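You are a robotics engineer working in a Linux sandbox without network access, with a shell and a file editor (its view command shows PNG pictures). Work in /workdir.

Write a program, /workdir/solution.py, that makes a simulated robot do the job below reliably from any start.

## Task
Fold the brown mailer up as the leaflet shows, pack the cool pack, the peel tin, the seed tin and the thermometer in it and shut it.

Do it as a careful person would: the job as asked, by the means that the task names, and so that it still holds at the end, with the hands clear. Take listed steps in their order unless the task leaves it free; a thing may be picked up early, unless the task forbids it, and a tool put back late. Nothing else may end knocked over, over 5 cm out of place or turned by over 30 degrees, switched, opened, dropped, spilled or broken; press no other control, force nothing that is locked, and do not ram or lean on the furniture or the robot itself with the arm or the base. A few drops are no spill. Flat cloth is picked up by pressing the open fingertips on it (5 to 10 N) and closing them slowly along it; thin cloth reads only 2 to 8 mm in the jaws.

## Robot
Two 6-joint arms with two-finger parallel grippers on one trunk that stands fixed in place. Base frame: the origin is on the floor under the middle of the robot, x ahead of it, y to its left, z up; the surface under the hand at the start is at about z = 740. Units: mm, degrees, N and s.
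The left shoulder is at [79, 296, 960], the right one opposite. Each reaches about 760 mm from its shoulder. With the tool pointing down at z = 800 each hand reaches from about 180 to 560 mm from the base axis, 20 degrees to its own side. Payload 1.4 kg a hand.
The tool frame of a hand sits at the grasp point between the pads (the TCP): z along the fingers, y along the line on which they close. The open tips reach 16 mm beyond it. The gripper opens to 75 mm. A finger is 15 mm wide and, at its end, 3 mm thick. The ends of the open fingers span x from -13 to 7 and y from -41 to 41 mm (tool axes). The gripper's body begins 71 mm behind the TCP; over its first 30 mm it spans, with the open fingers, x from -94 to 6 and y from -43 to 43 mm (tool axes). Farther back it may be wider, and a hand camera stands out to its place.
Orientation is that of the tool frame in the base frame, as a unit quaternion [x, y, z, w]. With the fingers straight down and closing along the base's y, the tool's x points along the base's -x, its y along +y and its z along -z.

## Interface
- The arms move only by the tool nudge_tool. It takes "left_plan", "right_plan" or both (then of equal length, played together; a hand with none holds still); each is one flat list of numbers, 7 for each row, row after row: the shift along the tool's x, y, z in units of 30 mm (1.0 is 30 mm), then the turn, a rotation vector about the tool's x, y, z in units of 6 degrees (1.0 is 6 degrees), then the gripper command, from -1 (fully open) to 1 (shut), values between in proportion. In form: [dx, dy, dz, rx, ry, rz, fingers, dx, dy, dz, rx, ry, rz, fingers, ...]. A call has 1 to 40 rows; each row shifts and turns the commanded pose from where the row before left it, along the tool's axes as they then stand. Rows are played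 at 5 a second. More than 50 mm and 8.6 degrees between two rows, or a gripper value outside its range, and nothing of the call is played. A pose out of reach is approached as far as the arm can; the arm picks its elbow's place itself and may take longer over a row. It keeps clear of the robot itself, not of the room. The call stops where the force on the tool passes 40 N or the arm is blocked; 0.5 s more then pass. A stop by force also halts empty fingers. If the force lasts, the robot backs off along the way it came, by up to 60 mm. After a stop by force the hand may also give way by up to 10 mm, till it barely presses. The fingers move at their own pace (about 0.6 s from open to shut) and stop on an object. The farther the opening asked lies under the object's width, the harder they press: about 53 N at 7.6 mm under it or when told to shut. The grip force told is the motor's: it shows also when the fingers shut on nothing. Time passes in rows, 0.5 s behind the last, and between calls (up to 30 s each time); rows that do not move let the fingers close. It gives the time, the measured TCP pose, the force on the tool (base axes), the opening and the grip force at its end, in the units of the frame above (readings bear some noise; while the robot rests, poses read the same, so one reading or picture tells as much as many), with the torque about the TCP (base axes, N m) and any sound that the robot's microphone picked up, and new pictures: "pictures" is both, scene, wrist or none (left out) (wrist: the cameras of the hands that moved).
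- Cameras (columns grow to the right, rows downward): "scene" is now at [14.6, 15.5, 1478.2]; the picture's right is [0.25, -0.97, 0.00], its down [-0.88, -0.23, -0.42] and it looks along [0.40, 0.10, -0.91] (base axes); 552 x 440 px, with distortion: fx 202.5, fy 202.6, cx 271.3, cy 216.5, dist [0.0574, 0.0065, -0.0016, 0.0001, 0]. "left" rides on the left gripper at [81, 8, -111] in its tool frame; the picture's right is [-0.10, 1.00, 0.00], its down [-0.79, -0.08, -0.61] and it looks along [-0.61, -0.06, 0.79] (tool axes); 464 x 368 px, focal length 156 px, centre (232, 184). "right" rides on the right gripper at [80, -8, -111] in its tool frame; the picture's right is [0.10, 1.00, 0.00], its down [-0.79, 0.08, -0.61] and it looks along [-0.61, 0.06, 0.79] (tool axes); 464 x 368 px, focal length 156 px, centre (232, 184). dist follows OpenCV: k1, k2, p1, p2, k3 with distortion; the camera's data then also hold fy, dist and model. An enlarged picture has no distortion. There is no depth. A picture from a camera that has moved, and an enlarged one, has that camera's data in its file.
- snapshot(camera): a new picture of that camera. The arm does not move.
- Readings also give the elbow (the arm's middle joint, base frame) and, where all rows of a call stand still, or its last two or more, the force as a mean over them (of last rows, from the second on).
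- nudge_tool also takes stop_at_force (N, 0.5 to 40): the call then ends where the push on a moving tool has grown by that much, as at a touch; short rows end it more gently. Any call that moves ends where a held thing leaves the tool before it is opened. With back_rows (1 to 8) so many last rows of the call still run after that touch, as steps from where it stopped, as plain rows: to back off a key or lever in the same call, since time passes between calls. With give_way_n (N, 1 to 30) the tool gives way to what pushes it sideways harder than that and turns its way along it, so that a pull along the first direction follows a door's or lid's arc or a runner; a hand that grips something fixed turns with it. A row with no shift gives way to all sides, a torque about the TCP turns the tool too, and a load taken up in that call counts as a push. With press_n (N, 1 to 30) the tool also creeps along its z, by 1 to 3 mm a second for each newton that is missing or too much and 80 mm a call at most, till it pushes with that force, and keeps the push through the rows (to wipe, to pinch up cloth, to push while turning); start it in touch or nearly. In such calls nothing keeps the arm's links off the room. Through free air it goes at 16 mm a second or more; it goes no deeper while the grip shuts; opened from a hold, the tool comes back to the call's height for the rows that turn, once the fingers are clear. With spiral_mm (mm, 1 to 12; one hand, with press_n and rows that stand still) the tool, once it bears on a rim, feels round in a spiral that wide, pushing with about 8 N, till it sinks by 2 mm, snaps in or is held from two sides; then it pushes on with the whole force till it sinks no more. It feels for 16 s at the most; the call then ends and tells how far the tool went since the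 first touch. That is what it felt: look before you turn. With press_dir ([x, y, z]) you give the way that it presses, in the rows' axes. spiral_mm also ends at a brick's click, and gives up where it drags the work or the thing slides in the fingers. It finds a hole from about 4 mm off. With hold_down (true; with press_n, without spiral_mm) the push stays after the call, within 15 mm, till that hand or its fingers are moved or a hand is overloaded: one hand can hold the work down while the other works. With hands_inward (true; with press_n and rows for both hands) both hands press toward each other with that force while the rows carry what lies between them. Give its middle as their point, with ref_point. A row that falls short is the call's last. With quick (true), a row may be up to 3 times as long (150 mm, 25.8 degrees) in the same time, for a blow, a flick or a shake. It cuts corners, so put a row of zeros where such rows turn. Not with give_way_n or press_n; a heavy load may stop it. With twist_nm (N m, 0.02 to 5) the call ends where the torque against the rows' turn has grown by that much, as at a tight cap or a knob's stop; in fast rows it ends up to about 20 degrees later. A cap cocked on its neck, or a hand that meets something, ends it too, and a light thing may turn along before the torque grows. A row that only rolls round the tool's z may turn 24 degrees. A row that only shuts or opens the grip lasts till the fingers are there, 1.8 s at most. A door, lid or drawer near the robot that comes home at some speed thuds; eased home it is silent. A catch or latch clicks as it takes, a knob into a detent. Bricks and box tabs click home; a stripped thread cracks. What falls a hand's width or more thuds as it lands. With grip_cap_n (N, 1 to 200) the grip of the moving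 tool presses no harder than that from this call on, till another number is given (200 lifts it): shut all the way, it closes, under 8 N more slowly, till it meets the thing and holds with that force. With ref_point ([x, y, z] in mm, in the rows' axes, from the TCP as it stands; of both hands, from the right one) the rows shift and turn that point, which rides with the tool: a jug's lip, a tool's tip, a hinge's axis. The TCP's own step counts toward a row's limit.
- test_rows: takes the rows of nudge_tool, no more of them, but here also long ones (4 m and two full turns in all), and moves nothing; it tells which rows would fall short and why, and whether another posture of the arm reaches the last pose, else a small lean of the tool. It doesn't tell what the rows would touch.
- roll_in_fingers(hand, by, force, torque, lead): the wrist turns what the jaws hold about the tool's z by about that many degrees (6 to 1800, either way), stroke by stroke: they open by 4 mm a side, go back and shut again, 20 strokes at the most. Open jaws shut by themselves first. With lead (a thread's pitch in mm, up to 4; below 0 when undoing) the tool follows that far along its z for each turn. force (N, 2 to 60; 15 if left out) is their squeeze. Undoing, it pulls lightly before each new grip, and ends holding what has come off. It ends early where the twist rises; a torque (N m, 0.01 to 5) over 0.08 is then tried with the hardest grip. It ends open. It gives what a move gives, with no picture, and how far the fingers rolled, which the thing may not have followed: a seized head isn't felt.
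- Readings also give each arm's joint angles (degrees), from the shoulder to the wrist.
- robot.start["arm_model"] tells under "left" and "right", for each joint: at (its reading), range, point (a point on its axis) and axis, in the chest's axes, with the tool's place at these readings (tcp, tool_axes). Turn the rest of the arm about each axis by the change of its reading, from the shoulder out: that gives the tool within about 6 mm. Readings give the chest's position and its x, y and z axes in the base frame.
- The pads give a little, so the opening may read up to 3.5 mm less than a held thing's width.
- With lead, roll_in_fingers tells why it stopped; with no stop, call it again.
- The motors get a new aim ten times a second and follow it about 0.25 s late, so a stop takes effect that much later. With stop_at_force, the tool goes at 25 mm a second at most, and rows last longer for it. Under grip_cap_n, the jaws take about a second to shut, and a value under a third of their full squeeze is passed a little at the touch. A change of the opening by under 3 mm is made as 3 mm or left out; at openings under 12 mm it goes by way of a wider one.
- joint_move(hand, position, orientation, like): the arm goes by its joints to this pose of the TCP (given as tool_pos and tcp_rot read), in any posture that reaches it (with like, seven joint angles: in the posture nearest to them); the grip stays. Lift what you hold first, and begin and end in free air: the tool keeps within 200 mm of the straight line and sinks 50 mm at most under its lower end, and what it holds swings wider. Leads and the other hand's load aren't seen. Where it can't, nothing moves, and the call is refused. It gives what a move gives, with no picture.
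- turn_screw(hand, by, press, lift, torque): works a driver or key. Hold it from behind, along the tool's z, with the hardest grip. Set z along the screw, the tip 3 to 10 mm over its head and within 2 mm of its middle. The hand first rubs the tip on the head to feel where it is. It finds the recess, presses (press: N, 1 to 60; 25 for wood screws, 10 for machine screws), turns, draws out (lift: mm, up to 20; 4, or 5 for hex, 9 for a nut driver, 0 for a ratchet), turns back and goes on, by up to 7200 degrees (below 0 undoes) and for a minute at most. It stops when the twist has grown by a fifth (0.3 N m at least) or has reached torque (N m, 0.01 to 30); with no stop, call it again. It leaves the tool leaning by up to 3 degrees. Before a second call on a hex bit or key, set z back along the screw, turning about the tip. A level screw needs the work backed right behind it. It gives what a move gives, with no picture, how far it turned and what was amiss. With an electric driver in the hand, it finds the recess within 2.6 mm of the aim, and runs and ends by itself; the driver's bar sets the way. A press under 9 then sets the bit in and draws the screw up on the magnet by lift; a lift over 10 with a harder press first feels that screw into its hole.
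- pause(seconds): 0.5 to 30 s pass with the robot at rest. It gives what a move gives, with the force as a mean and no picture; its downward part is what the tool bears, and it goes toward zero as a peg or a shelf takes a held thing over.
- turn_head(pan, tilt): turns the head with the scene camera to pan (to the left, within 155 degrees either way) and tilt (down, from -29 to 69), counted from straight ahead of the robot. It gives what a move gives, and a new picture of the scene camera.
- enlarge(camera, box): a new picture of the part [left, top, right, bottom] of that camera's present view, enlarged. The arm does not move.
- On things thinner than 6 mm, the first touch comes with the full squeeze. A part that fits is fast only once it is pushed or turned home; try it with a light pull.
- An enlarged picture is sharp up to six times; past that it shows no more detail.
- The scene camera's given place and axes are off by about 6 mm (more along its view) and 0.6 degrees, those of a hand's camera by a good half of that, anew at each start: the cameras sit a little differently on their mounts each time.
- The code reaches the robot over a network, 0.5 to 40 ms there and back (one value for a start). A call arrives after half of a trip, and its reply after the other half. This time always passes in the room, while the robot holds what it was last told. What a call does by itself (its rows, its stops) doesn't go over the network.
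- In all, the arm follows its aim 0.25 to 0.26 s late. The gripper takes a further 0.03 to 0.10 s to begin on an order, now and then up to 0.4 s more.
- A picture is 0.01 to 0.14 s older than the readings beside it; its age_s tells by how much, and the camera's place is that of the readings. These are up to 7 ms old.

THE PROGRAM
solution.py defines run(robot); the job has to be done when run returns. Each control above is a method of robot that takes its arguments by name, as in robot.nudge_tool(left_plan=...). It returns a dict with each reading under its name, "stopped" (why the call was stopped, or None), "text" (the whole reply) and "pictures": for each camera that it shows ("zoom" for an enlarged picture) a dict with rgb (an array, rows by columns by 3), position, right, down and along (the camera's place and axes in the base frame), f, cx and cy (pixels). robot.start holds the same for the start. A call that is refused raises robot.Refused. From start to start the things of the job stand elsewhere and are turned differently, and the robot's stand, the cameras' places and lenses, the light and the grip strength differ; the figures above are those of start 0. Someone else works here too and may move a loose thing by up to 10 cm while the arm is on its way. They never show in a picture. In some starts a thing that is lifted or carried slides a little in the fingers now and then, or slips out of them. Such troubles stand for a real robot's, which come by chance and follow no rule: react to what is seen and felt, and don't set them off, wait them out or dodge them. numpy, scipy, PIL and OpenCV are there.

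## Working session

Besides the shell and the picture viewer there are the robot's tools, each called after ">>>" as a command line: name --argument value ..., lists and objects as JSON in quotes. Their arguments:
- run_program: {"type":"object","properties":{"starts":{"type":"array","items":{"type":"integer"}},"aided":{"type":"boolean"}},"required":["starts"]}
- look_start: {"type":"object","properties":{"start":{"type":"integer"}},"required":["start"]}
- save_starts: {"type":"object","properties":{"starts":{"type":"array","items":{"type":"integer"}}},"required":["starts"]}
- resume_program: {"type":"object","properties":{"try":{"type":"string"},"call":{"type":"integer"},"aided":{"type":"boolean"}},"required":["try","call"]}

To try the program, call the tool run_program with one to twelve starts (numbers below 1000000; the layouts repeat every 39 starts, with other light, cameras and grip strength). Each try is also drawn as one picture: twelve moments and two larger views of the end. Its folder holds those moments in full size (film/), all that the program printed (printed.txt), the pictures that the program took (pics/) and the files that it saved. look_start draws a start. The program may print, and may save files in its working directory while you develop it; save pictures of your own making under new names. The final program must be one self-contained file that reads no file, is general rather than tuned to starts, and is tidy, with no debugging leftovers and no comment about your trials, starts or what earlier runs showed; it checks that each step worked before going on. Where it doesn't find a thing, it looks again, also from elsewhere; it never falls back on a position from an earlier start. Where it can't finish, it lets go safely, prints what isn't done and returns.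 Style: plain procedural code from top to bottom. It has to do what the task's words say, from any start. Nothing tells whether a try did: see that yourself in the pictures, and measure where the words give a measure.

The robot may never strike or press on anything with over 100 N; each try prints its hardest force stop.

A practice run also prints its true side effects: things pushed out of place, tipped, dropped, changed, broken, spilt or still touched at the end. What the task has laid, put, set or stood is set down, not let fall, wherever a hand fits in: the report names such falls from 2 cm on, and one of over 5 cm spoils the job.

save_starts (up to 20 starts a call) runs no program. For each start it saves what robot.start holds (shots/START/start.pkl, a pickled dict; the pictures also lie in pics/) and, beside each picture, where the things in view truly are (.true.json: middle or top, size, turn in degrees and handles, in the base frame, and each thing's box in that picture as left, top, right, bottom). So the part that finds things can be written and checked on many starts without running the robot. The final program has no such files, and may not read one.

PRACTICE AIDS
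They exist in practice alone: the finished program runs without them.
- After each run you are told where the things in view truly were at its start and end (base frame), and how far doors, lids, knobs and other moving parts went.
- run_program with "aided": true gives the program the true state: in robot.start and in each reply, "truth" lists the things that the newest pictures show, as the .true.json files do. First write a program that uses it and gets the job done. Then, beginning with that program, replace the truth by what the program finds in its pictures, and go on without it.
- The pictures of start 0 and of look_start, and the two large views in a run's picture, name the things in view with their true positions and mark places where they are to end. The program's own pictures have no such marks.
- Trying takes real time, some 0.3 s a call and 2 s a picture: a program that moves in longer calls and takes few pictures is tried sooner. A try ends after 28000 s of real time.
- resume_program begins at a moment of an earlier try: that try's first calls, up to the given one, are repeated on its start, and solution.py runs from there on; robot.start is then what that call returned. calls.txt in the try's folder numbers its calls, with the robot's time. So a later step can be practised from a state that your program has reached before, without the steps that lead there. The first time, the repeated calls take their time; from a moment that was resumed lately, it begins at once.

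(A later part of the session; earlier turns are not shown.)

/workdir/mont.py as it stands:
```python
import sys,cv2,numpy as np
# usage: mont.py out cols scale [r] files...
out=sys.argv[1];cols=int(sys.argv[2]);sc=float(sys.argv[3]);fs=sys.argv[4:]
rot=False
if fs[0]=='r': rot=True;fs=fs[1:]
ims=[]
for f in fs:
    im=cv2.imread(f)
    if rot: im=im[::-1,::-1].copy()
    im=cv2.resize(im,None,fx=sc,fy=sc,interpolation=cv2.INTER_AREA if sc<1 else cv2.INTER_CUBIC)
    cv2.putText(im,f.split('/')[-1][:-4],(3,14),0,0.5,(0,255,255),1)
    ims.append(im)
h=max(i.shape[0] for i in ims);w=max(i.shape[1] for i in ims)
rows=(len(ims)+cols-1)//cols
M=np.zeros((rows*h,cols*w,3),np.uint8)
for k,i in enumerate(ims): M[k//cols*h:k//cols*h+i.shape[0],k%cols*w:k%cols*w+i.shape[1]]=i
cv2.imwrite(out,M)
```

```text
truly, at the start (base frame, mm): brown mailer middle [321.0, 62.0, 741.0], turned -103.0 degrees; cool pack middle [561.0, 279.0, 749.0], turned -116.0 degrees; brown mailer inside top [325.0, 61.0, 743.0], turned -103.0 degrees; peel tin middle [525.0, 392.0, 749.0], turned 106.0 degrees; seed tin middle [528.0, -186.0, 749.0], turned -19.0 degrees; thermometer middle [569.0, -335.0, 748.0], turned -129.0 degrees; brown mailer left inner wall middle [362.0, 243.0, 741.0], turned to 0.0 degrees (shut 90.0, open 0.0); brown mailer left wall top middle [355.0, 212.0, 741.0], turned to 0.0 degrees (shut 90.0, open 0.0); brown mailer left front ear middle [264.0, 192.0, 741.0], turned to -0.0 degrees (shut 90.0, open 0.0); brown mailer left outer wall middle [348.0, 181.0, 741.0], turned to -0.0 degrees (shut 90.0, open 0.0); brown mailer right inner wall middle [279.0, -120.0, 741.0], turned to 0.0 degrees (shut 90.0, open 0.0)
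truly, at the end (base frame, mm): brown mailer middle [405.0, 3.0, 741.0], turned -89.0 degrees; brown mailer left wall top middle [403.0, 93.0, 799.0], turned to 92.8 degrees (shut 90.0, open 0.0); brown mailer left front ear middle [371.0, 93.0, 770.0], turned to 89.5 degrees (shut 90.0, open 0.0); brown mailer right wall top middle [406.0, -87.0, 799.0], turned to 92.0 degrees (shut 90.0, open 0.0); brown mailer left outer wall middle [403.0, 96.0, 771.0], turned to 89.5 degrees (shut 90.0, open 0.0); brown mailer right front ear middle [374.0, -88.0, 770.0], turned to 89.5 degrees (shut 90.0, open 0.0); brown mailer left inner wall middle [403.0, 89.0, 771.0], turned to 86.5 degrees (shut 90.0, open 0.0); brown mailer left lid wing middle [404.0, 83.0, 776.0], turned to 95.9 degrees (shut 90.0, open 0.0); brown mailer right outer wall middle [406.0, -91.0, 771.0], turned to 89.5 degrees (shut 90.0, open 0.0); brown mailer right inner wall middle [406.0, -84.0, 771.0], turned to 87.3 degrees (shut 90.0, open 0.0); brown mailer right lid wing middle [406.0, -77.0, 776.0], turned to 95.2 degrees (shut 90.0, open 0.0); brown mailer front wall middle [348.0, 2.0, 770.0], turned to 89.1 degrees (shut 90.0, open 0.0); brown mailer tuck flap middle [351.0, 2.0, 769.0], turned to 88.5 degrees (shut 90.0, open 0.0); brown mailer lid middle [405.0, 3.0, 797.0], turned to 91.1 degrees (shut 90.0, open 0.0); brown mailer back wall middle [461.0, 4.0, 771.0], turned to 91.3 degrees (shut 90.0, open 0.0)
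truly, parts that move: brown mailer left inner wall turns from 90 (shut) to 0 (open) degrees: 0 at the start, -0.2 to 110 on the way, 86.5 at the end; brown mailer left wall top turns from 90 (shut) to 0 (open) degrees: 0 at the start, -0.5 to 99.4 on the way, 92.8 at the end; brown mailer left front ear turns from 90 (shut) to 0 (open) degrees: -0 at the start, -28.6 to 147.9 on the way, 89.5 at the end; brown mailer left outer wall turns from 90 (shut) to 0 (open) degrees: -0 at the start, -0.2 to 90.5 on the way, 89.5 at the end; brown mailer right inner wall turns from 90 (shut) to 0 (open) degrees: 0 at the start, -0.1 to 110.1 on the way, 87.3 at the end; brown mailer left back ear turns from 90 (shut) to 0 (open) degrees: 0 at the start, -61.5 to 142.9 on the way, 89.5 at the end; brown mailer right wall top turns from 90 (shut) to 0 (open) degrees: 0 at the start, -1.4 to 98.1 on the way, 92 at the end; brown mailer front wall turns from 90 (shut) to 0 (open) degrees: 0 at the start, -0.2 to 147.1 on the way, 89.1 at the end
The mailer is folded, packed and shut.

start 214: the program ran to its end; ended at 1066 s after 579 calls; force stops 0; side effects: none; picture: runs/129_start214/film.png
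truly, at the start (base frame, mm): brown mailer middle [387.0, -90.0, 741.0], turned -86.0 degrees; cool pack middle [481.0, 183.0, 749.0], turned 70.0 degrees; brown mailer inside top [391.0, -90.0, 743.0], turned -86.0 degrees; peel tin middle [263.0, 197.0, 749.0], turned -123.0 degrees; seed tin middle [561.0, -302.0, 749.0], turned 132.0 degrees; thermometer middle [310.0, -372.0, 748.0], turned 103.0 degrees; brown mailer right front ear middle [312.0, -211.0, 741.0], turned to -0.0 degrees (shut 90.0, open 0.0); brown mailer right outer wall middle [396.0, -212.0, 741.0], turned to -0.0 degrees (shut 90.0, open 0.0); brown mailer right wall top middle [399.0, -244.0, 741.0], turned to 0.0 degrees (shut 90.0, open 0.0); brown mailer right inner wall middle [401.0, -276.0, 741.0], turned to 0.0 degrees (shut 90.0, open 0.0); brown mailer left front ear middle [294.0, 18.0, 741.0], turned to -0.0 degrees (shut 90.0, open 0.0); brown mailer front wall middle [302.0, -97.0, 741.0], turned to 0.0 degrees (shut 90.0, open 0.0); brown mailer left wall top middle [375.0, 64.0, 741.0], turned to 0.0 degrees (shut 90.0, open 0.0); brown mailer right back ear middle [480.0, -198.0, 741.0], turned to 0.0 degrees (shut 90.0, open 0.0); brown mailer left outer wall middle [377.0, 32.0, 741.0], turned to -0.0 degrees (shut 90.0, open 0.0); brown mailer left inner wall middle [372.0, 96.0, 741.0], turned to 0.0 degrees (shut 90.0, open 0.0)
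truly, at the end (base frame, mm): brown mailer middle [403.0, 16.0, 741.0], turned -89.0 degrees; brown mailer left wall top middle [402.0, 107.0, 799.0], turned to 92.7 degrees (shut 90.0, open 0.0); brown mailer left front ear middle [370.0, 106.0, 770.0], turned to 89.5 degrees (shut 90.0, open 0.0); brown mailer left outer wall middle [402.0, 110.0, 771.0], turned to 89.5 degrees (shut 90.0, open 0.0); brown mailer left inner wall middle [402.0, 103.0, 771.0], turned to 86.6 degrees (shut 90.0, open 0.0); brown mailer left lid wing middle [402.0, 96.0, 776.0], turned to 96.1 degrees (shut 90.0, open 0.0); brown mailer right wall top middle [404.0, -74.0, 799.0], turned to 91.9 degrees (shut 90.0, open 0.0); brown mailer right front ear middle [372.0, -74.0, 770.0], turned to 89.5 degrees (shut 90.0, open 0.0); brown mailer right outer wall middle [404.0, -77.0, 771.0], turned to 89.5 degrees (shut 90.0, open 0.0); brown mailer right inner wall middle [404.0, -70.0, 771.0], turned to 87.4 degrees (shut 90.0, open 0.0); brown mailer right lid wing middle [404.0, -63.0, 776.0], turned to 96.5 degrees (shut 90.0, open 0.0); brown mailer front wall middle [346.0, 16.0, 770.0], turned to 89.1 degrees (shut 90.0, open 0.0); brown mailer tuck flap middle [349.0, 16.0, 769.0], turned to 88.4 degrees (shut 90.0, open 0.0); brown mailer lid middle [403.0, 16.0, 797.0], turned to 91.1 degrees (shut 90.0, open 0.0); brown mailer back wall middle [459.0, 17.0, 771.0], turned to 91.3 degrees (shut 90.0, open 0.0)
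truly, parts that move: brown mailer right front ear turns from 90 (shut) to 0 (open) degrees: -0 at the start, -29.7 to 146 on the way, 89.5 at the end; brown mailer right outer wall turns from 90 (shut) to 0 (open) degrees: -0 at the start, -0.2 to 90.4 on the way, 89.5 at the end; brown mailer right wall top turns from 90 (shut) to 0 (open) degrees: 0 at the start, -0.3 to 93.9 on the way, 91.9 at the end; brown mailer right inner wall turns from 90 (shut) to 0 (open) degrees: 0 at the start, -0.1 to 111.3 on the way, 87.4 at the end; brown mailer left front ear turns from 90 (shut) to 0 (open) degrees: -0 at the start, -29.7 to 147.2 on the way, 89.5 at the end; brown mailer front wall turns from 90 (shut) to 0 (open) degrees: 0 at the start, 0 to 147.4 on the way, 89.1 at the end; brown mailer left wall top turns from 90 (shut) to 0 (open) degrees: 0 at the start, -0.4 to 99.3 on the way, 92.7 at the end; brown mailer right back ear turns from 90 (shut) to 0 (open) degrees: 0 at the start, -52.2 to 140.4 on the way, 89.5 at the end
The mailer is folded, packed and shut.

start 215: the program ran to its end; ended at 1039 s after 577 calls; force stops 0; side effects: none; picture: runs/129_start215/film.png
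truly, at the start (base frame, mm): brown mailer middle [356.0, 3.0, 741.0], turned 16.0 degrees; cool pack middle [250.0, 310.0, 749.0], turned 170.0 degrees; brown mailer inside top [355.0, 7.0, 743.0], turned 16.0 degrees; peel tin middle [576.0, 310.0, 749.0], turned 18.0 degrees; seed tin middle [506.0, -219.0, 749.0], turned 147.0 degrees; thermometer middle [245.0, -253.0, 748.0], turned 177.0 degrees; brown mailer left front ear middle [269.0, -109.0, 741.0], turned to -0.0 degrees (shut 90.0, open 0.0); brown mailer front wall middle [379.0, -79.0, 741.0], turned to 0.0 degrees (shut 90.0, open 0.0); brown mailer left outer wall middle [238.0, -30.0, 741.0], turned to -0.0 degrees (shut 90.0, open 0.0); brown mailer left wall top middle [207.0, -39.0, 741.0], turned to -0.0 degrees (shut 90.0, open 0.0); brown mailer left inner wall middle [177.0, -48.0, 741.0], turned to 0.0 degrees (shut 90.0, open 0.0); brown mailer lid middle [311.0, 166.0, 741.0], turned to -0.0 degrees (shut 90.0, open 0.0); brown mailer back wall middle [333.0, 85.0, 741.0], turned to -0.0 degrees (shut 90.0, open 0.0); brown mailer left lid wing middle [211.0, 139.0, 741.0], turned to 0.0 degrees (shut 90.0, open 0.0); brown mailer left back ear middle [223.0, 53.0, 741.0], turned to 0.0 degrees (shut 90.0, open 0.0); brown mailer tuck flap middle [289.0, 243.0, 741.0], turned to -0.0 degrees (shut 90.0, open 0.0)
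truly, at the end (base frame, mm): brown mailer middle [395.0, 4.0, 741.0], turned -90.0 degrees; brown mailer left wall top middle [394.0, 94.0, 799.0], turned to 93.1 degrees (shut 90.0, open 0.0); brown mailer left front ear middle [362.0, 94.0, 770.0], turned to 89.5 degrees (shut 90.0, open 0.0); brown mailer left outer wall middle [394.0, 97.0, 771.0], turned to 89.5 degrees (shut 90.0, open 0.0); brown mailer left inner wall middle [394.0, 90.0, 771.0], turned to 86.2 degrees (shut 90.0, open 0.0); brown mailer right wall top middle [396.0, -86.0, 799.0], turned to 91.6 degrees (shut 90.0, open 0.0); brown mailer left lid wing middle [394.0, 84.0, 776.0], turned to 96.0 degrees (shut 90.0, open 0.0); brown mailer right front ear middle [364.0, -87.0, 770.0], turned to 89.5 degrees (shut 90.0, open 0.0); brown mailer right outer wall middle [396.0, -90.0, 771.0], turned to 89.5 degrees (shut 90.0, open 0.0); brown mailer right inner wall middle [396.0, -83.0, 771.0], turned to 87.7 degrees (shut 90.0, open 0.0); brown mailer right lid wing middle [396.0, -76.0, 776.0], turned to 95.1 degrees (shut 90.0, open 0.0); brown mailer front wall middle [338.0, 3.0, 770.0], turned to 89.1 degrees (shut 90.0, open 0.0); brown mailer tuck flap middle [341.0, 3.0, 769.0], turned to 88.5 degrees (shut 90.0, open 0.0); brown mailer lid middle [395.0, 4.0, 797.0], turned to 91.1 degrees (shut 90.0, open 0.0); brown mailer back wall middle [451.0, 4.0, 771.0], turned to 91.3 degrees (shut 90.0, open 0.0)
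truly, parts that move: brown mailer left front ear turns from 90 (shut) to 0 (open) degrees: -0 at the start, -30.1 to 145.9 on the way, 89.5 at the end; brown mailer front wall turns from 90 (shut) to 0 (open) degrees: 0 at the start, 0 to 147.5 on the way, 89.1 at the end; brown mailer left outer wall turns from 90 (shut) to 0 (open) degrees: -0 at the start, -0.2 to 90.5 on the way, 89.5 at the end; brown mailer left wall top turns from 90 (shut) to 0 (open) degrees: -0 at the start, -0.6 to 99.4 on the way, 93.1 at the end; brown mailer left inner wall turns from 90 (shut) to 0 (open) degrees: 0 at the start, -0.1 to 108.2 on the way, 86.2 at the end; brown mailer lid turns from 90 (shut) to 0 (open) degrees: -0 at the start, -53.6 to 91.1 on the way, 91.1 at the end; brown mailer back wall turns from 90 (shut) to 0 (open) degrees: -0 at the start, -0.2 to 152.2 on the way, 91.3 at the end; brown mailer left lid wing turns from 90 (shut) to 0 (open) degrees: 0 at the start, 0 to 162.3 on the way, 96 at the end
The mailer is folded, packed and shut.

start 217: the program ran to its end; ended at 1019 s after 551 calls; force stops 0; side effects: none; picture: runs/129_start217/film.png
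truly, at the start (base frame, mm): brown mailer middle [491.0, 126.0, 741.0], turned -117.0 degrees; cool pack middle [465.0, 388.0, 749.0], turned -63.0 degrees; brown mailer inside top [494.0, 124.0, 743.0], turned -117.0 degrees; peel tin middle [591.0, 403.0, 749.0], turned -72.0 degrees; seed tin middle [416.0, -138.0, 749.0], turned 22.0 degrees; thermometer middle [488.0, -252.0, 748.0], turned -174.0 degrees; brown mailer left front ear middle [467.0, 266.0, 741.0], turned to -0.0 degrees (shut 90.0, open 0.0); brown mailer right inner wall middle [407.0, -41.0, 741.0], turned to 0.0 degrees (shut 90.0, open 0.0)
truly, at the end (base frame, mm): brown mailer middle [448.0, 2.0, 741.0], turned -89.0 degrees; brown mailer right front ear middle [418.0, -88.0, 770.0], turned to 89.5 degrees (shut 90.0, open 0.0); brown mailer left front ear middle [415.0, 92.0, 770.0], turned to 89.5 degrees (shut 90.0, open 0.0); brown mailer left wall top middle [447.0, 92.0, 799.0], turned to 92.8 degrees (shut 90.0, open 0.0); brown mailer right wall top middle [450.0, -88.0, 799.0], turned to 91.9 degrees (shut 90.0, open 0.0); brown mailer left outer wall middle [447.0, 96.0, 771.0], turned to 89.5 degrees (shut 90.0, open 0.0); brown mailer right outer wall middle [450.0, -91.0, 771.0], turned to 89.5 degrees (shut 90.0, open 0.0); brown mailer left inner wall middle [447.0, 89.0, 771.0], turned to 86.5 degrees (shut 90.0, open 0.0); brown mailer right inner wall middle [450.0, -84.0, 771.0], turned to 87.4 degrees (shut 90.0, open 0.0); brown mailer left lid wing middle [447.0, 82.0, 776.0], turned to 95.4 degrees (shut 90.0, open 0.0); brown mailer right lid wing middle [450.0, -78.0, 776.0], turned to 96.1 degrees (shut 90.0, open 0.0); brown mailer front wall middle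 [391.0, 1.0, 770.0], turned to 89.1 degrees (shut 90.0, open 0.0); brown mailer tuck flap middle [394.0, 1.0, 769.0], turned to 88.5 degrees (shut 90.0, open 0.0); brown mailer lid middle [449.0, 2.0, 797.0], turned to 91.1 degrees (shut 90.0, open 0.0); brown mailer back wall middle [504.0, 3.0, 771.0], turned to 91.3 degrees (shut 90.0, open 0.0)
truly, parts that move: brown mailer left front ear turns from 90 (shut) to 0 (open) degrees: -0 at the start, -35.9 to 149.9 on the way, 89.5 at the end; brown mailer right inner wall turns from 90 (shut) to 0 (open) degrees: 0 at the start, 0 to 111.1 on the way, 87.4 at the end; brown mailer front wall turns from 90 (shut) to 0 (open) degrees: 0 at the start, 0 to 148.7 on the way, 89.1 at the end; brown mailer left inner wall turns from 90 (shut) to 0 (open) degrees: 0 at the start, -0.1 to 108.2 on the way, 86.5 at the end; brown mailer left wall top turns from 90 (shut) to 0 (open) degrees: 0 at the start, -0.3 to 99.3 on the way, 92.8 at the end; brown mailer left outer wall turns from 90 (shut) to 0 (open) degrees: -0 at the start, -0.2 to 90.5 on the way, 89.5 at the end; brown mailer right front ear turns from 90 (shut) to 0 (open) degrees: -0 at the start, -35.9 to 146.2 on the way, 89.5 at the end; brown mailer left back ear turns from 90 (shut) to 0 (open) degrees: 0 at the start, -70.4 to 144.3 on the way, 89.5 at the end
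The mailer is folded, packed and shut.
```

```bash
cd /workdir && sed -n 85,243p src/f_things.py; ls runs/129_start207/pics | grep png | tr '\n' ' '
```

```text
def find(name):
    """Finds a thing where it was last, or else anywhere on the table, with the hands out of the way."""
    if name in G['things'] and seen_near(name, G['things'][name]):
        return
    for out in 460, 310, 390:
        go_home(out=out)
        likely = []
        for y, reach in (0, 620), (0, 620), (420, 200), (-420, 200), (0, 220):
            likely.append(fit_thing(zoom([430, y, TABLE], reach + 120), name, (460, y), (290, reach), 0, likely)[0])
            if seen_near(name, likely[-1]):
                return
    raise Unfinished(f'the {name} is not to be found')


# ---------------------------------------------------------------- moving the things

def jaws(place, toward, lean, w, lift=0):
    """The hand astride a thing that stands at a place (x, y, yaw, height), or so much higher."""
    return goal(aim(lean, toward), [*place[:2], TABLE + place[3] + 12.5 + lift], (-2, 0, 9), w=w)


def obstacles(name):
    """Points on the raised parts of the mailer and on the other things."""
    card = xf(G['B'], card_points(G['folds'], 9))
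    things = [placed(outline(other, margin, p[3] + THINGS[other][2]), p[None, :3])[0]
              for other, p in G['things'].items() if other != name for margin in (0, -10)]
    return np.concatenate([card[card[:, 2] > TABLE + 8]] + things)


def clearance(g, points):
    """How near the fingers and the gripper's body come to the points."""
    x, y, z = xf(inv(g['T']), points).T
    back, thick = (np.interp(-z, [-16, 0, 20, 33, 56], sizes) for sizes in ([6, 15, 38, 50, 92], [3, 5.5, 10, 16, 28]))
    fingers = np.max([x - 6.5, -back - x, abs(y) - g['w'] / 2 - thick, g['w'] / 2 - abs(y), z - 16], 0)
    body = np.max([x - np.where(z < -96, 97, 6.5), -94 - x, abs(y) - 50, z + 56], 0)
    return min(fingers.min(), body.min())


def choose_grip(name, targets, leans, slack):
    """The hand, the way that it points, its lean and its opening that best take a thing, and the target to set it down at.

    A target is x, y, yaw, height and how much it is to be shunned. A grip that has failed twice here is left out.
    """
    (length, breadth, _), place, points = THINGS[name], G['things'][name], obstacles(name)
    if length > breadth:
        towards = [(place[2] + turn + off, off) for turn in (0, 180) for off in (0, -12, 12, -25, 25, -35, 35)]
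    else:
        towards = [(toward, 0) for toward in range(0, 360, 15)]
    grips = []
    for hand, lean in product(SIDE, leans):
        ease = np.array([min(14, *(room(hand, jaws(t, t[2], lean, 0, lift)['T']) for lift in (0, 80))) for t in targets])
        k = np.argmax(np.where(ease > 2.5, ease - targets[:, 4], -np.inf))
        for toward, off in towards:
            g = jaws(place, toward, lean, min(75, breadth + slack + abs(off)))
            reach = min(ease[k], room(hand, g['T']), room(hand, shift(40 * UP) @ g['T']))
            clear = min(clearance(g, points), 12) if reach > 2.5 else 0
            tried = sum(h == hand and max(norm(p - place[:2]), abs(wrapped(t - toward)), abs(a - lean)) < 18
                        for p, h, t, a in G['grips'])
            if clear > 0 and tried < 2:
                worth = reach + 1.5 * clear - abs(off) / 3 - abs(lean - 25) / 10 + 5 * (SIDE[hand] * place[1] > 0) - 4 * tried
                grips.append((worth - targets[k, 4], hand, toward, off, lean, g['w'], targets[k, :4]))
    return max(grips, key=lambda grip: grip[0])[1:] if grips else None


def carry_over(hand, start, end):
    """Carries a thing level and low over the table; to and from the folded mailer it goes high and clear of the lid."""
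    shoulder, middle, way = np.array([60, 300 * SIDE[hand], 0]), G['B'][:3, 3], []
    a, b = (xf(g['T'], g['point']) for g in (start, end))
    rolls = [wrapped(azimuth(-g['T'][:, 0]) - azimuth(p - shoulder)) for g, p in ((start, a), (end, b))]
    for t in np.linspace(0, 1, 13):
        p = a + t * (b - a)
        if fold('front') > 30 and 0 < t < 1:
            u, v, z = xf(inv(G['B']), p)
            p = xf(G['B'], [u, min(v, 5 + 1.5 * max(abs(u) - 190, 0)), z])
        turn = azimuth(p - shoulder) + np.interp(t, [.25, .8], rolls) - azimuth(-end['T'][:, 0])
        p[2] = TABLE + np.interp(norm((p - middle)[:2]), [170, 240], [100 if fold('front') > 30 else 48, 48])
        way.append(goal(rot(UP, turn) @ end['T'][:3, :3], p, end['point']))
    drive({hand: way}, 40, 7.5, carrying=True)


def set_down(hand, name, g):
    drive({hand: [moved(g, shift(18 * UP)), moved(g, shift(-1.5 * UP))]}, 10, settle=1, carrying=True)
    dbg(sh('down', hand))
    drive({hand: dict(g, w=THINGS[name][1] + 9)}, settle=2, grip_cap_n=200)
    drive({hand: [drawn_back(stay(hand), 10, 18), above(drawn_back(stay(hand), 25), 110)]}, 20)


def still_there(hand, name, mm):
    """A thing's place as the hand's camera shows it; it has to be within so many millimetres of the one known."""
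    place = G['things'][name]
    seen, score = fit_thing(hand_view(hand), name, place[:2], 60, place[3])
    dbg(say('near', seen - place[:3], '%.2f' % score))
    if score < .7 or norm(seen[:2] - place[:2]) > mm:
        raise Stopped('the thing is no longer there')
    return np.r_[seen, place[3]]


def move_thing(name, targets, leans):
    """Takes a thing to one of the targets; tells whether there was a grip for that."""
    grip = choose_grip(name, targets, leans, 28) or choose_grip(name, targets, leans, 12)
    dbg(say('grip', name, grip))
    if not grip:
        return False
    (hand, toward, off, lean, w, target), place, breadth = grip, G['things'][name], THINGS[name][1]
    G['grips'].append((place[:2], hand, toward, lean))
    travel({hand: [above(stay(hand, w=w), 150), jaws(place, toward, lean, w, 75)]}, settle=1)
    place = G['things'][name] = still_there(hand, name, 25)
    if THINGS[name][0] > breadth:
        toward += wrapped(place[2] + off - toward, 180)
    drive({hand: jaws(place, toward, lean, w, 25)}, 15)
    still_there(hand, name, 18)
    drive({hand: jaws(place, toward, lean, w)}, 15)
    if where(hand)[2, 3] > stay(hand)['T'][2, 3] + 6:
        raise Stopped('a finger stands on something')
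    drive({hand: stay(hand, w=0)}, settle=5, grip_cap_n=30)
    dbg(sh('holds', hand))
    if not breadth - 6 < width(hand) < breadth + 5:
        raise Stopped('a bad grip')
    start, end = stay(hand), jaws(target, target[2], lean, 0)
    try:
        carry_over(hand, start, end)
        call('pause', seconds=.5)
        held = xf(where(hand), start['point']) - (TABLE + 12.5) * UP
        seen, score = fit_thing(hand_view(hand), name, held[:2], 15, held[2])
        slid = np.clip((seen[:2] - held[:2]) @ [cs(target[2]), sn(target[2])], -12, 12) * (score > .6)
        dbg(say('in hand', seen[:2] - held[:2], '%.2f' % score, width(hand)))
        if width(hand) < breadth - 8:
            raise Stopped('the thing has slipped out')
        G['things'][name] = target
        set_down(hand, name, moved(end, shift([-slid * cs(target[2]), -slid * sn(target[2]), 0])))
    except Stopped:
        if width(hand) > breadth - 8 and stay(hand)['w'] == 0:
            G['things'][name] = place
            carry_over(hand, stay(hand), start)
            set_down(hand, name, start)
        raise
    return True


def park(name, keep_clear):
    """Sets a thing down at its side of the table, away from the others and from the points to be kept clear."""
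    s = np.sign(G['things'][name][1])
    spots = grid(np.arange(max(G['edge'] + 60, 330), 600, 30), s * np.array([400, 445, 490]), [0, 60, -60], [0])
    others = np.array([p[:2] for other, p in G['things'].items() if other != name])
    crowded = np.maximum(115 - norm(spots[:, None, :2] - others, axis=2).min(1),
                         90 - norm(spots[:, None, :2] - keep_clear, axis=2).min(1))
    shunned = norm(spots[:, :2] - (420, 400 * s), axis=1) / 15 + crowded.clip(0) + abs(spots[:, 2]) / 15
    if not move_thing(name, np.c_[spots, shunned][crowded < max(20, crowded.min() + 5)], range(-40, 51, 10)):
        raise Unfinished(f'the {name} is out of reach')


def pack(name, u, base=None):
    """Packs a thing on the floor of the mailer, or on another thing."""
    spot = G['things'][base][:2] if base else xf(G['B'], [u, 5, 0])[:2]
    G['laid'] = None
    if move_thing(name, np.r_[spot, place_of(G['B'])[2] + 90, rest_height(name, spot), 0][None], (20, 25, 30)):
        G['laid'] = name
    elif in_mailer(G['things'][name]):  # too close to a wall for the fingers
        G['packed'].add(name)
000_left.png 000_right.png 000_scene.png 004_scene.png 005_zoom.png 006_zoom.png 009_left.png 011_left.png 012_zoom.png 015_left.png 016_zoom.png 018_left.png 023_right.png 026_right.png 027_zoom.png 029_right.png 030_zoom.png 033_right.png 036_zoom.png 037_zoom.png 043_zoom.png 048_zoom.png 049_zoom.png 053_zoom.png 054_zoom.png 059_zoom.png 060_zoom.png 064_zoom.png 065_zoom.png 070_zoom.png 071_zoom.png 076_zoom.png 077_zoom.png 078_zoom.png 081_left.png 083_left.png 089_left.png 098_zoom.png 099_zoom.png 100_zoom.png 103_right.png 105_right.png 111_right.png 120_zoom.png 121_zoom.png 125_zoom.png 126_zoom.png 127_zoom.png 130_right.png 132_right.png 141_zoom.png 142_zoom.png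 146_zoom.png 147_zoom.png 150_right.png 152_right.png 162_zoom.png 163_zoom.png 165_right.png 167_right.png 174_zoom.png 175_zoom.png 
```

View /workdir/runs/129_start207/film.png

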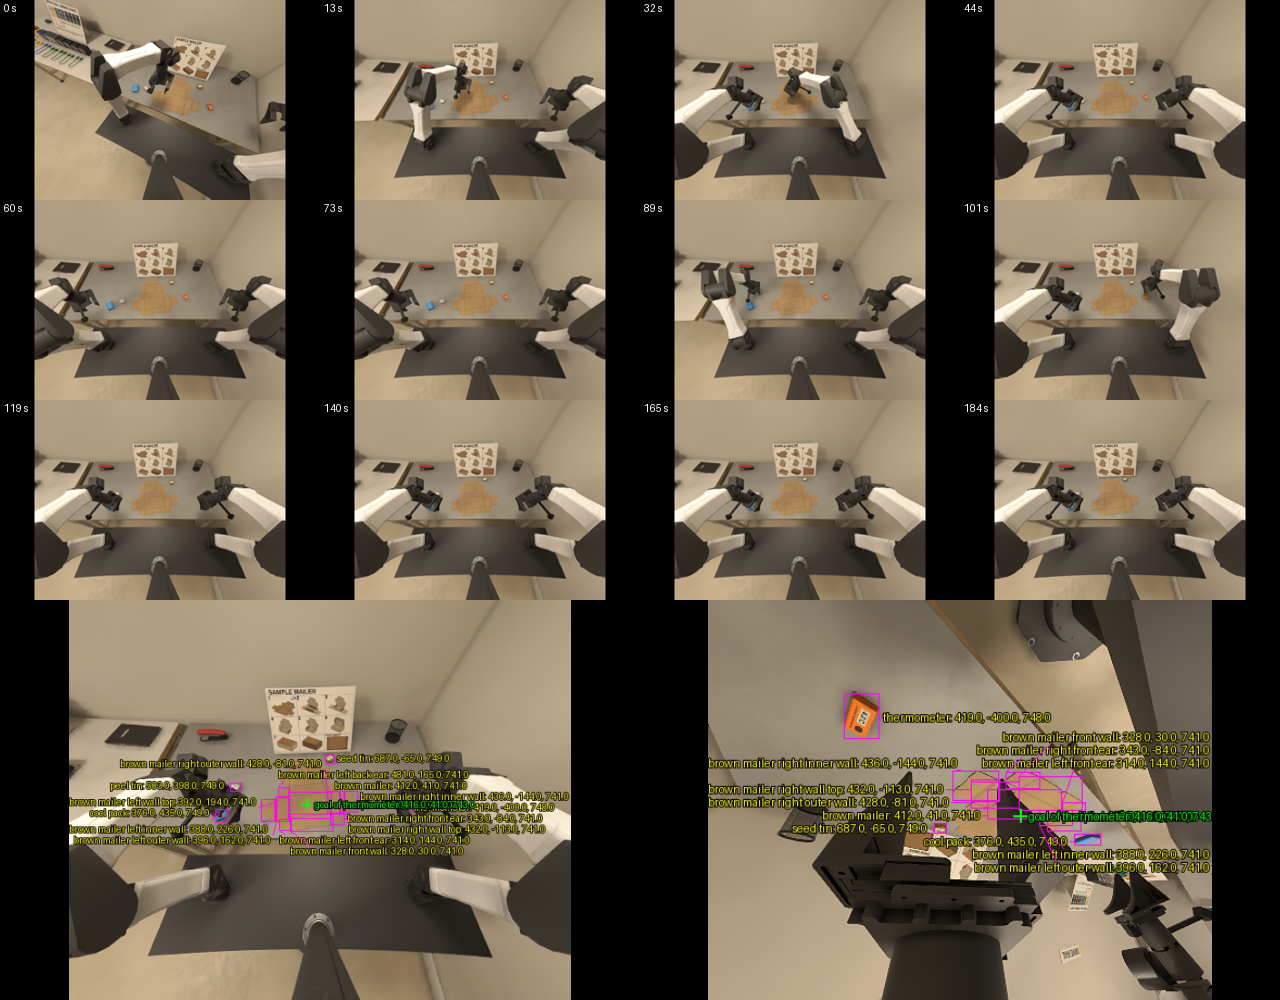

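```bash
cd /workdir && R=runs/129_start207/pics; python3 mont.py tmp/m.png 4 0.85 $R/127_zoom.png $R/130_right.png $R/132_right.png $R/142_zoom.png $R/147_zoom.png $R/150_right.png $R/152_right.png $R/163_zoom.png $R/165_right.png $R/167_right.png $R/175_zoom.png; sed -n 108,153p runs/129_start207/calls.txt | cut -c1-140 | tr '\n' ';'
```

```text
108 124.9 s enlarge;109 130.8 s nudge_tool;110 130.8 s snapshot;111 132.2 s nudge_tool;112 132.2 s snapshot;113 133.6 s nudge_tool;114 134.8 s nudge_tool;115 136.1 s nudge_tool;116 137.6 s nudge_tool;117 140.3 s nudge_tool;118 141.0 s joint_move;119 141.7 s joint_move;120 141.7 s enlarge;121 142.8 s enlarge;122 145.6 s nudge_tool;123 146.3 s joint_move;124 147.1 s joint_move;125 147.1 s enlarge;126 147.9 s enlarge;127 154.0 s nudge_tool;128 154.0 s snapshot;129 155.5 s nudge_tool;130 155.5 s snapshot;131 156.9 s nudge_tool;132 158.0 s nudge_tool;133 159.4 s nudge_tool;134 161.1 s nudge_tool;135 163.8 s nudge_tool;136 164.6 s joint_move;137 165.3 s joint_move;138 165.3 s enlarge;139 166.4 s enlarge;140 170.7 s nudge_tool;141 170.7 s snapshot;142 172.1 s nudge_tool;143 172.1 s snapshot;144 173.3 s nudge_tool;145 175.1 s nudge_tool;146 177.9 s nudge_tool;147 178.7 s joint_move;148 179.4 s joint_move;149 179.4 s enlarge;150 180.2 s enlarge;151 182.8 s nudge_tool;152 183.5 s joint_move;153 184.2 s joint_move;
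```

View /workdir/tmp/m.png

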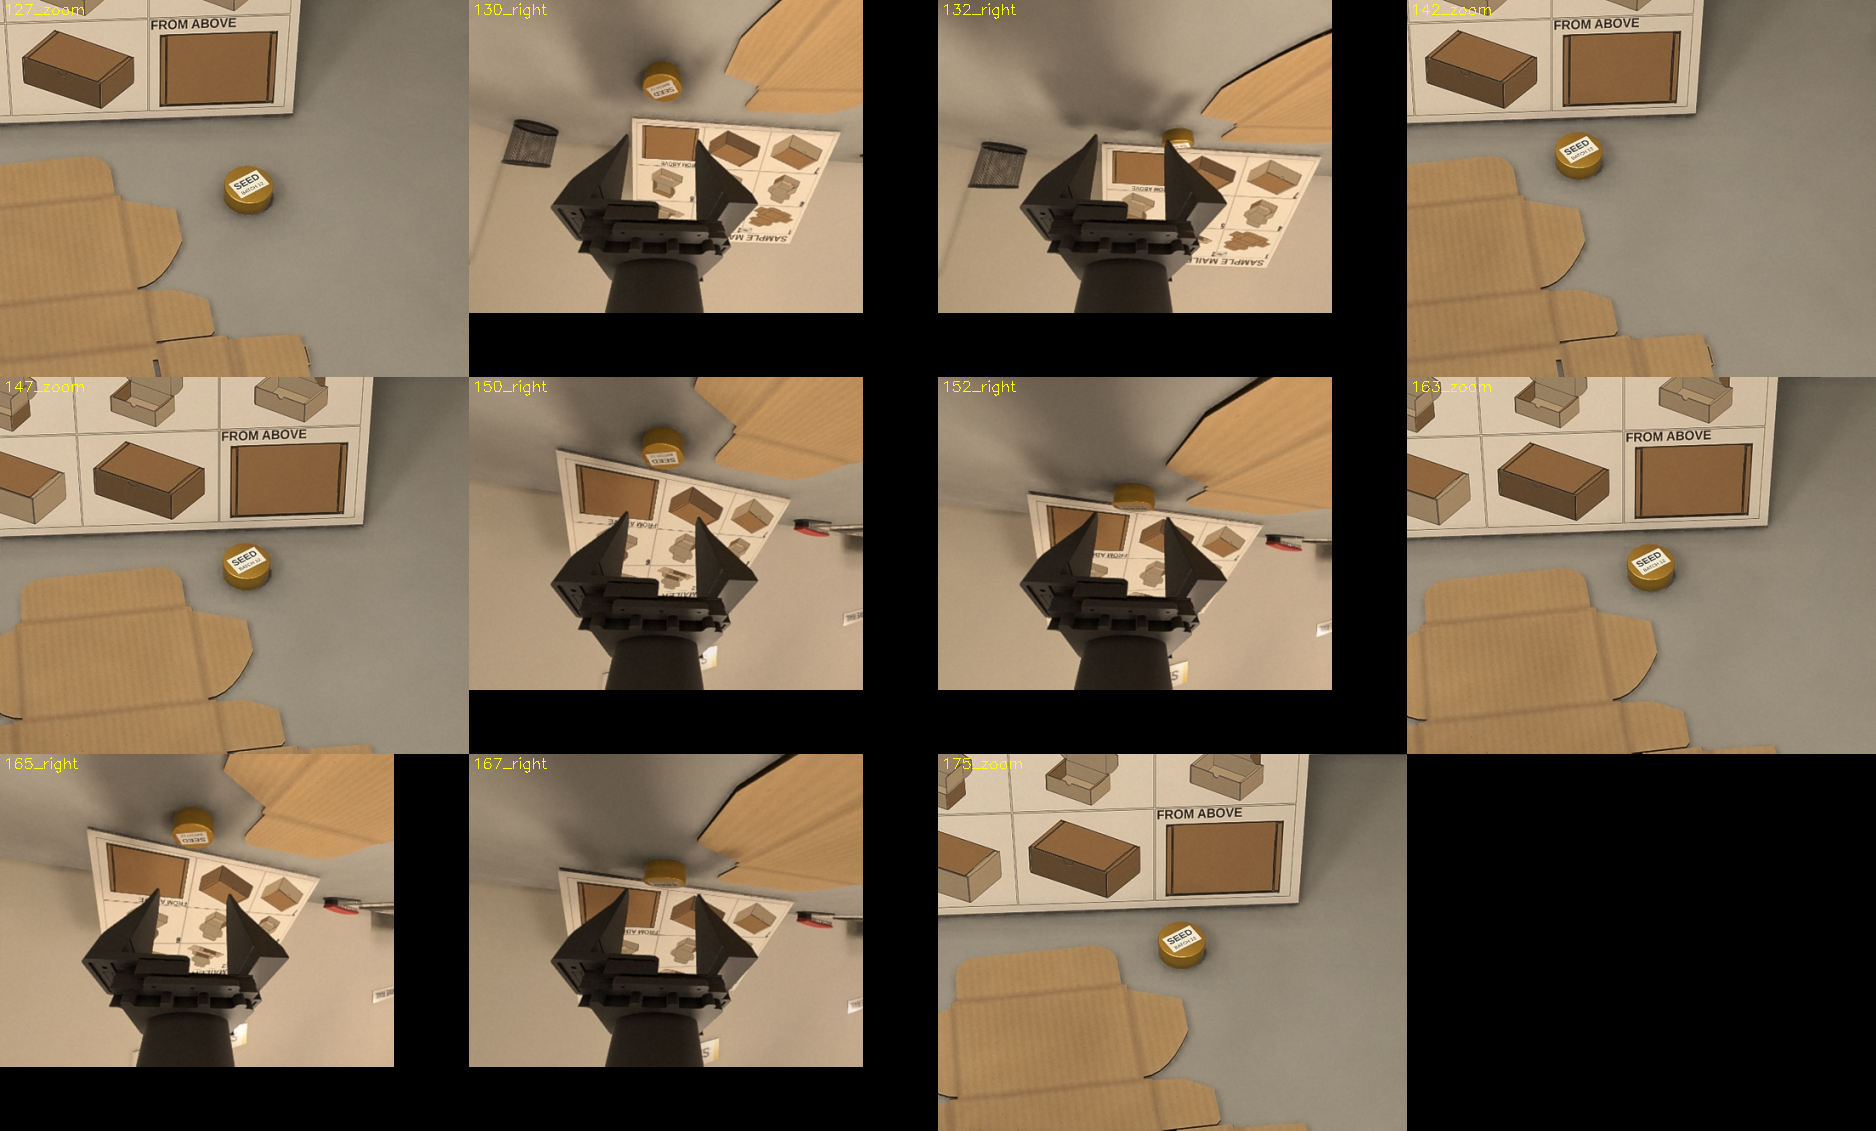

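```bash
cd /workdir && R=runs/129_start211/pics; ls $R | grep png | tail -14 | tr '\n' ' '; python3 mont.py tmp/m.png 4 0.8 $(ls $R/*.png | tail -12); tail -62 runs/129_start211/calls.txt | cut -c1-140 | tr '\n' ';'; grep -n "def look" -A42 src/d_sight.py; grep -n "def fit_mailer" -A40 src/d_sight.py
```

```text
483_right.png 485_right.png 490_right.png 498_zoom.png 499_zoom.png 506_zoom.png 519_zoom.png 526_zoom.png 540_zoom.png 551_zoom.png 563_zoom.png 574_zoom.png 585_zoom.png 597_zoom.png 485 885.5 s nudge_tool;486 886.2 s joint_move;487 887.0 s joint_move;488 887.0 s enlarge;489 895.1 s nudge_tool;490 896.7 s nudge_tool;491 898.4 s nudge_tool;492 899.9 s nudge_tool;493 901.1 s nudge_tool;494 902.6 s nudge_tool;495 904.0 s nudge_tool;496 906.6 s nudge_tool;497 907.4 s joint_move;498 908.1 s joint_move;499 908.1 s enlarge;500 915.7 s nudge_tool;501 917.3 s nudge_tool;502 919.2 s nudge_tool;503 921.4 s nudge_tool;504 922.5 s nudge_tool;505 924.1 s nudge_tool;506 925.4 s nudge_tool;507 928.1 s nudge_tool;508 928.8 s joint_move;509 929.6 s joint_move;510 929.6 s enlarge;511 937.0 s nudge_tool;512 938.5 s nudge_tool;513 940.3 s nudge_tool;514 941.6 s nudge_tool;515 942.7 s nudge_tool;516 944.3 s nudge_tool;517 945.6 s nudge_tool;518 948.2 s nudge_tool;519 949.0 s joint_move;520 949.7 s joint_move;521 949.7 s enlarge;522 956.8 s nudge_tool;523 958.4 s nudge_tool;524 960.1 s nudge_tool;525 961.9 s nudge_tool;526 963.0 s nudge_tool;527 964.6 s nudge_tool;528 966.0 s nudge_tool;529 968.5 s nudge_tool;530 969.2 s joint_move;531 969.9 s joint_move;532 969.9 s enlarge;533 976.8 s nudge_tool;534 978.4 s nudge_tool;535 980.1 s nudge_tool;536 981.9 s nudge_tool;537 983.0 s nudge_tool;538 984.6 s nudge_tool;539 985.9 s nudge_tool;540 988.3 s nudge_tool;541 989.0 s joint_move;542 989.8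 s joint_move;543 989.8 s enlarge;544 993.1 s nudge_tool;545 993.9 s joint_move;546 994.6 s joint_move;199:def look(free=None):
200-    """Measures where the mailer is and how the free creases stand."""
201-    dbg(G.update(free=free))
202-    for turns in 27, 180, 180, 0:
203-        p = mailer_view()
204-        seen = evidence(p)
205-        B, folds = fit_mailer(p, seen, G['B'], G['folds'], free or {})
206-        points, place = card_points(folds), place_of(B)[None]
207-        cover = gathered(p, seen[0], points, place)[0] / (gathered(p, abs(seen[0]), points, place)[0] + .02)
208-        dbg(cover < .85 and say('COVER %.2f' % cover))
209-        if cover > .7:
210-            moved_by = gap(B, G['B'])
211-            mailer_is_at(B)
212-            G['folds'] = folds
213-            dbg(report('look', free))
214-            return moved_by
215-        if turns:
216-            go_home(out=460)
217-            search_mailer(overview(), turns)
218-    raise Unfinished('the mailer is not to be found')
154:def fit_mailer(p, seen, B, folds, free):
155-    """The place and folds that match best; free gives the creases that may have changed, each with its range."""
156-    names = list(free)
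157-    start = np.r_[place_of(B), [folds.get(name, 0) for name in names]]
158-    low, high = np.array([(-1e4, 1e4)] * 3 + list(free.values())).T
159-    ways = list(np.diag([1, 1, .5] + [1] * len(names)))
160-    ways += [ways[3 + names.index(PANELS[name][0])] - ways[3 + i] for i, name in enumerate(names)
161-             if PANELS[name][0] in names and PANELS[name][2] == PANELS[PANELS[name][0]][2]]
162-    if 'back' in names:  # the floor shifts under walls whose tops stay
163-        ways.append(np.r_[B[:2, 1], 0, [{'front': -1.2, 'back': .8, 'lid': -.6}.get(name, 0) for name in names]] / 3)
164-
165-    def state(x):
166-        return flat(*x[:3]), {**folds, **dict(zip(names, x[3:]))}
167-
168-    def scan(x, way, steps):
169-        return max(np.unique(np.clip(x + np.outer(steps, way), low, high), axis=0),
170-                   key=lambda x: agreement(p, seen, *state(x)) - 3 * np.log(1 + ((x - start)[3:] / 10) ** 2).sum())
171-
172-    x = start
173-    for step in 4, 2, 1.5, .7, .3:
174-        for _ in range(12):
175-            before = x
176-            for way in ways[:3]:
177-                x = scan(x, way, step * np.arange(-2, 3))
178-            if (x == before).all():
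179-                break
180-        for way in ways[3:] if step < 4 else []:
181-            x = scan(x, way, np.arange(-99, 100, 3) if step > 1 else step * np.arange(-4, 5))
182-    return state(x)
183-
184-
185-def search_mailer(p, turns):
186-    """Looks for the mailer all over the table, turned by up to so many degrees from how it lay."""
187-    places = grid(np.arange(220, 640, 16), np.arange(-320, 360, 16), place_of(G['B'])[2] + np.arange(-turns, turns + 1, 9))
188-    brown, points = blur(evidence(p)[0], 2), card_points(G['folds'])
189-    scores = np.concatenate([gathered(p, brown, points, part) for part in np.array_split(places, 30)])
190-    mailer_is_at(flat(*places[scores.argmax()]))
191-
192-
193-def mailer_view():
194-    X = xf(G['B'], card_points(G['folds']))
```

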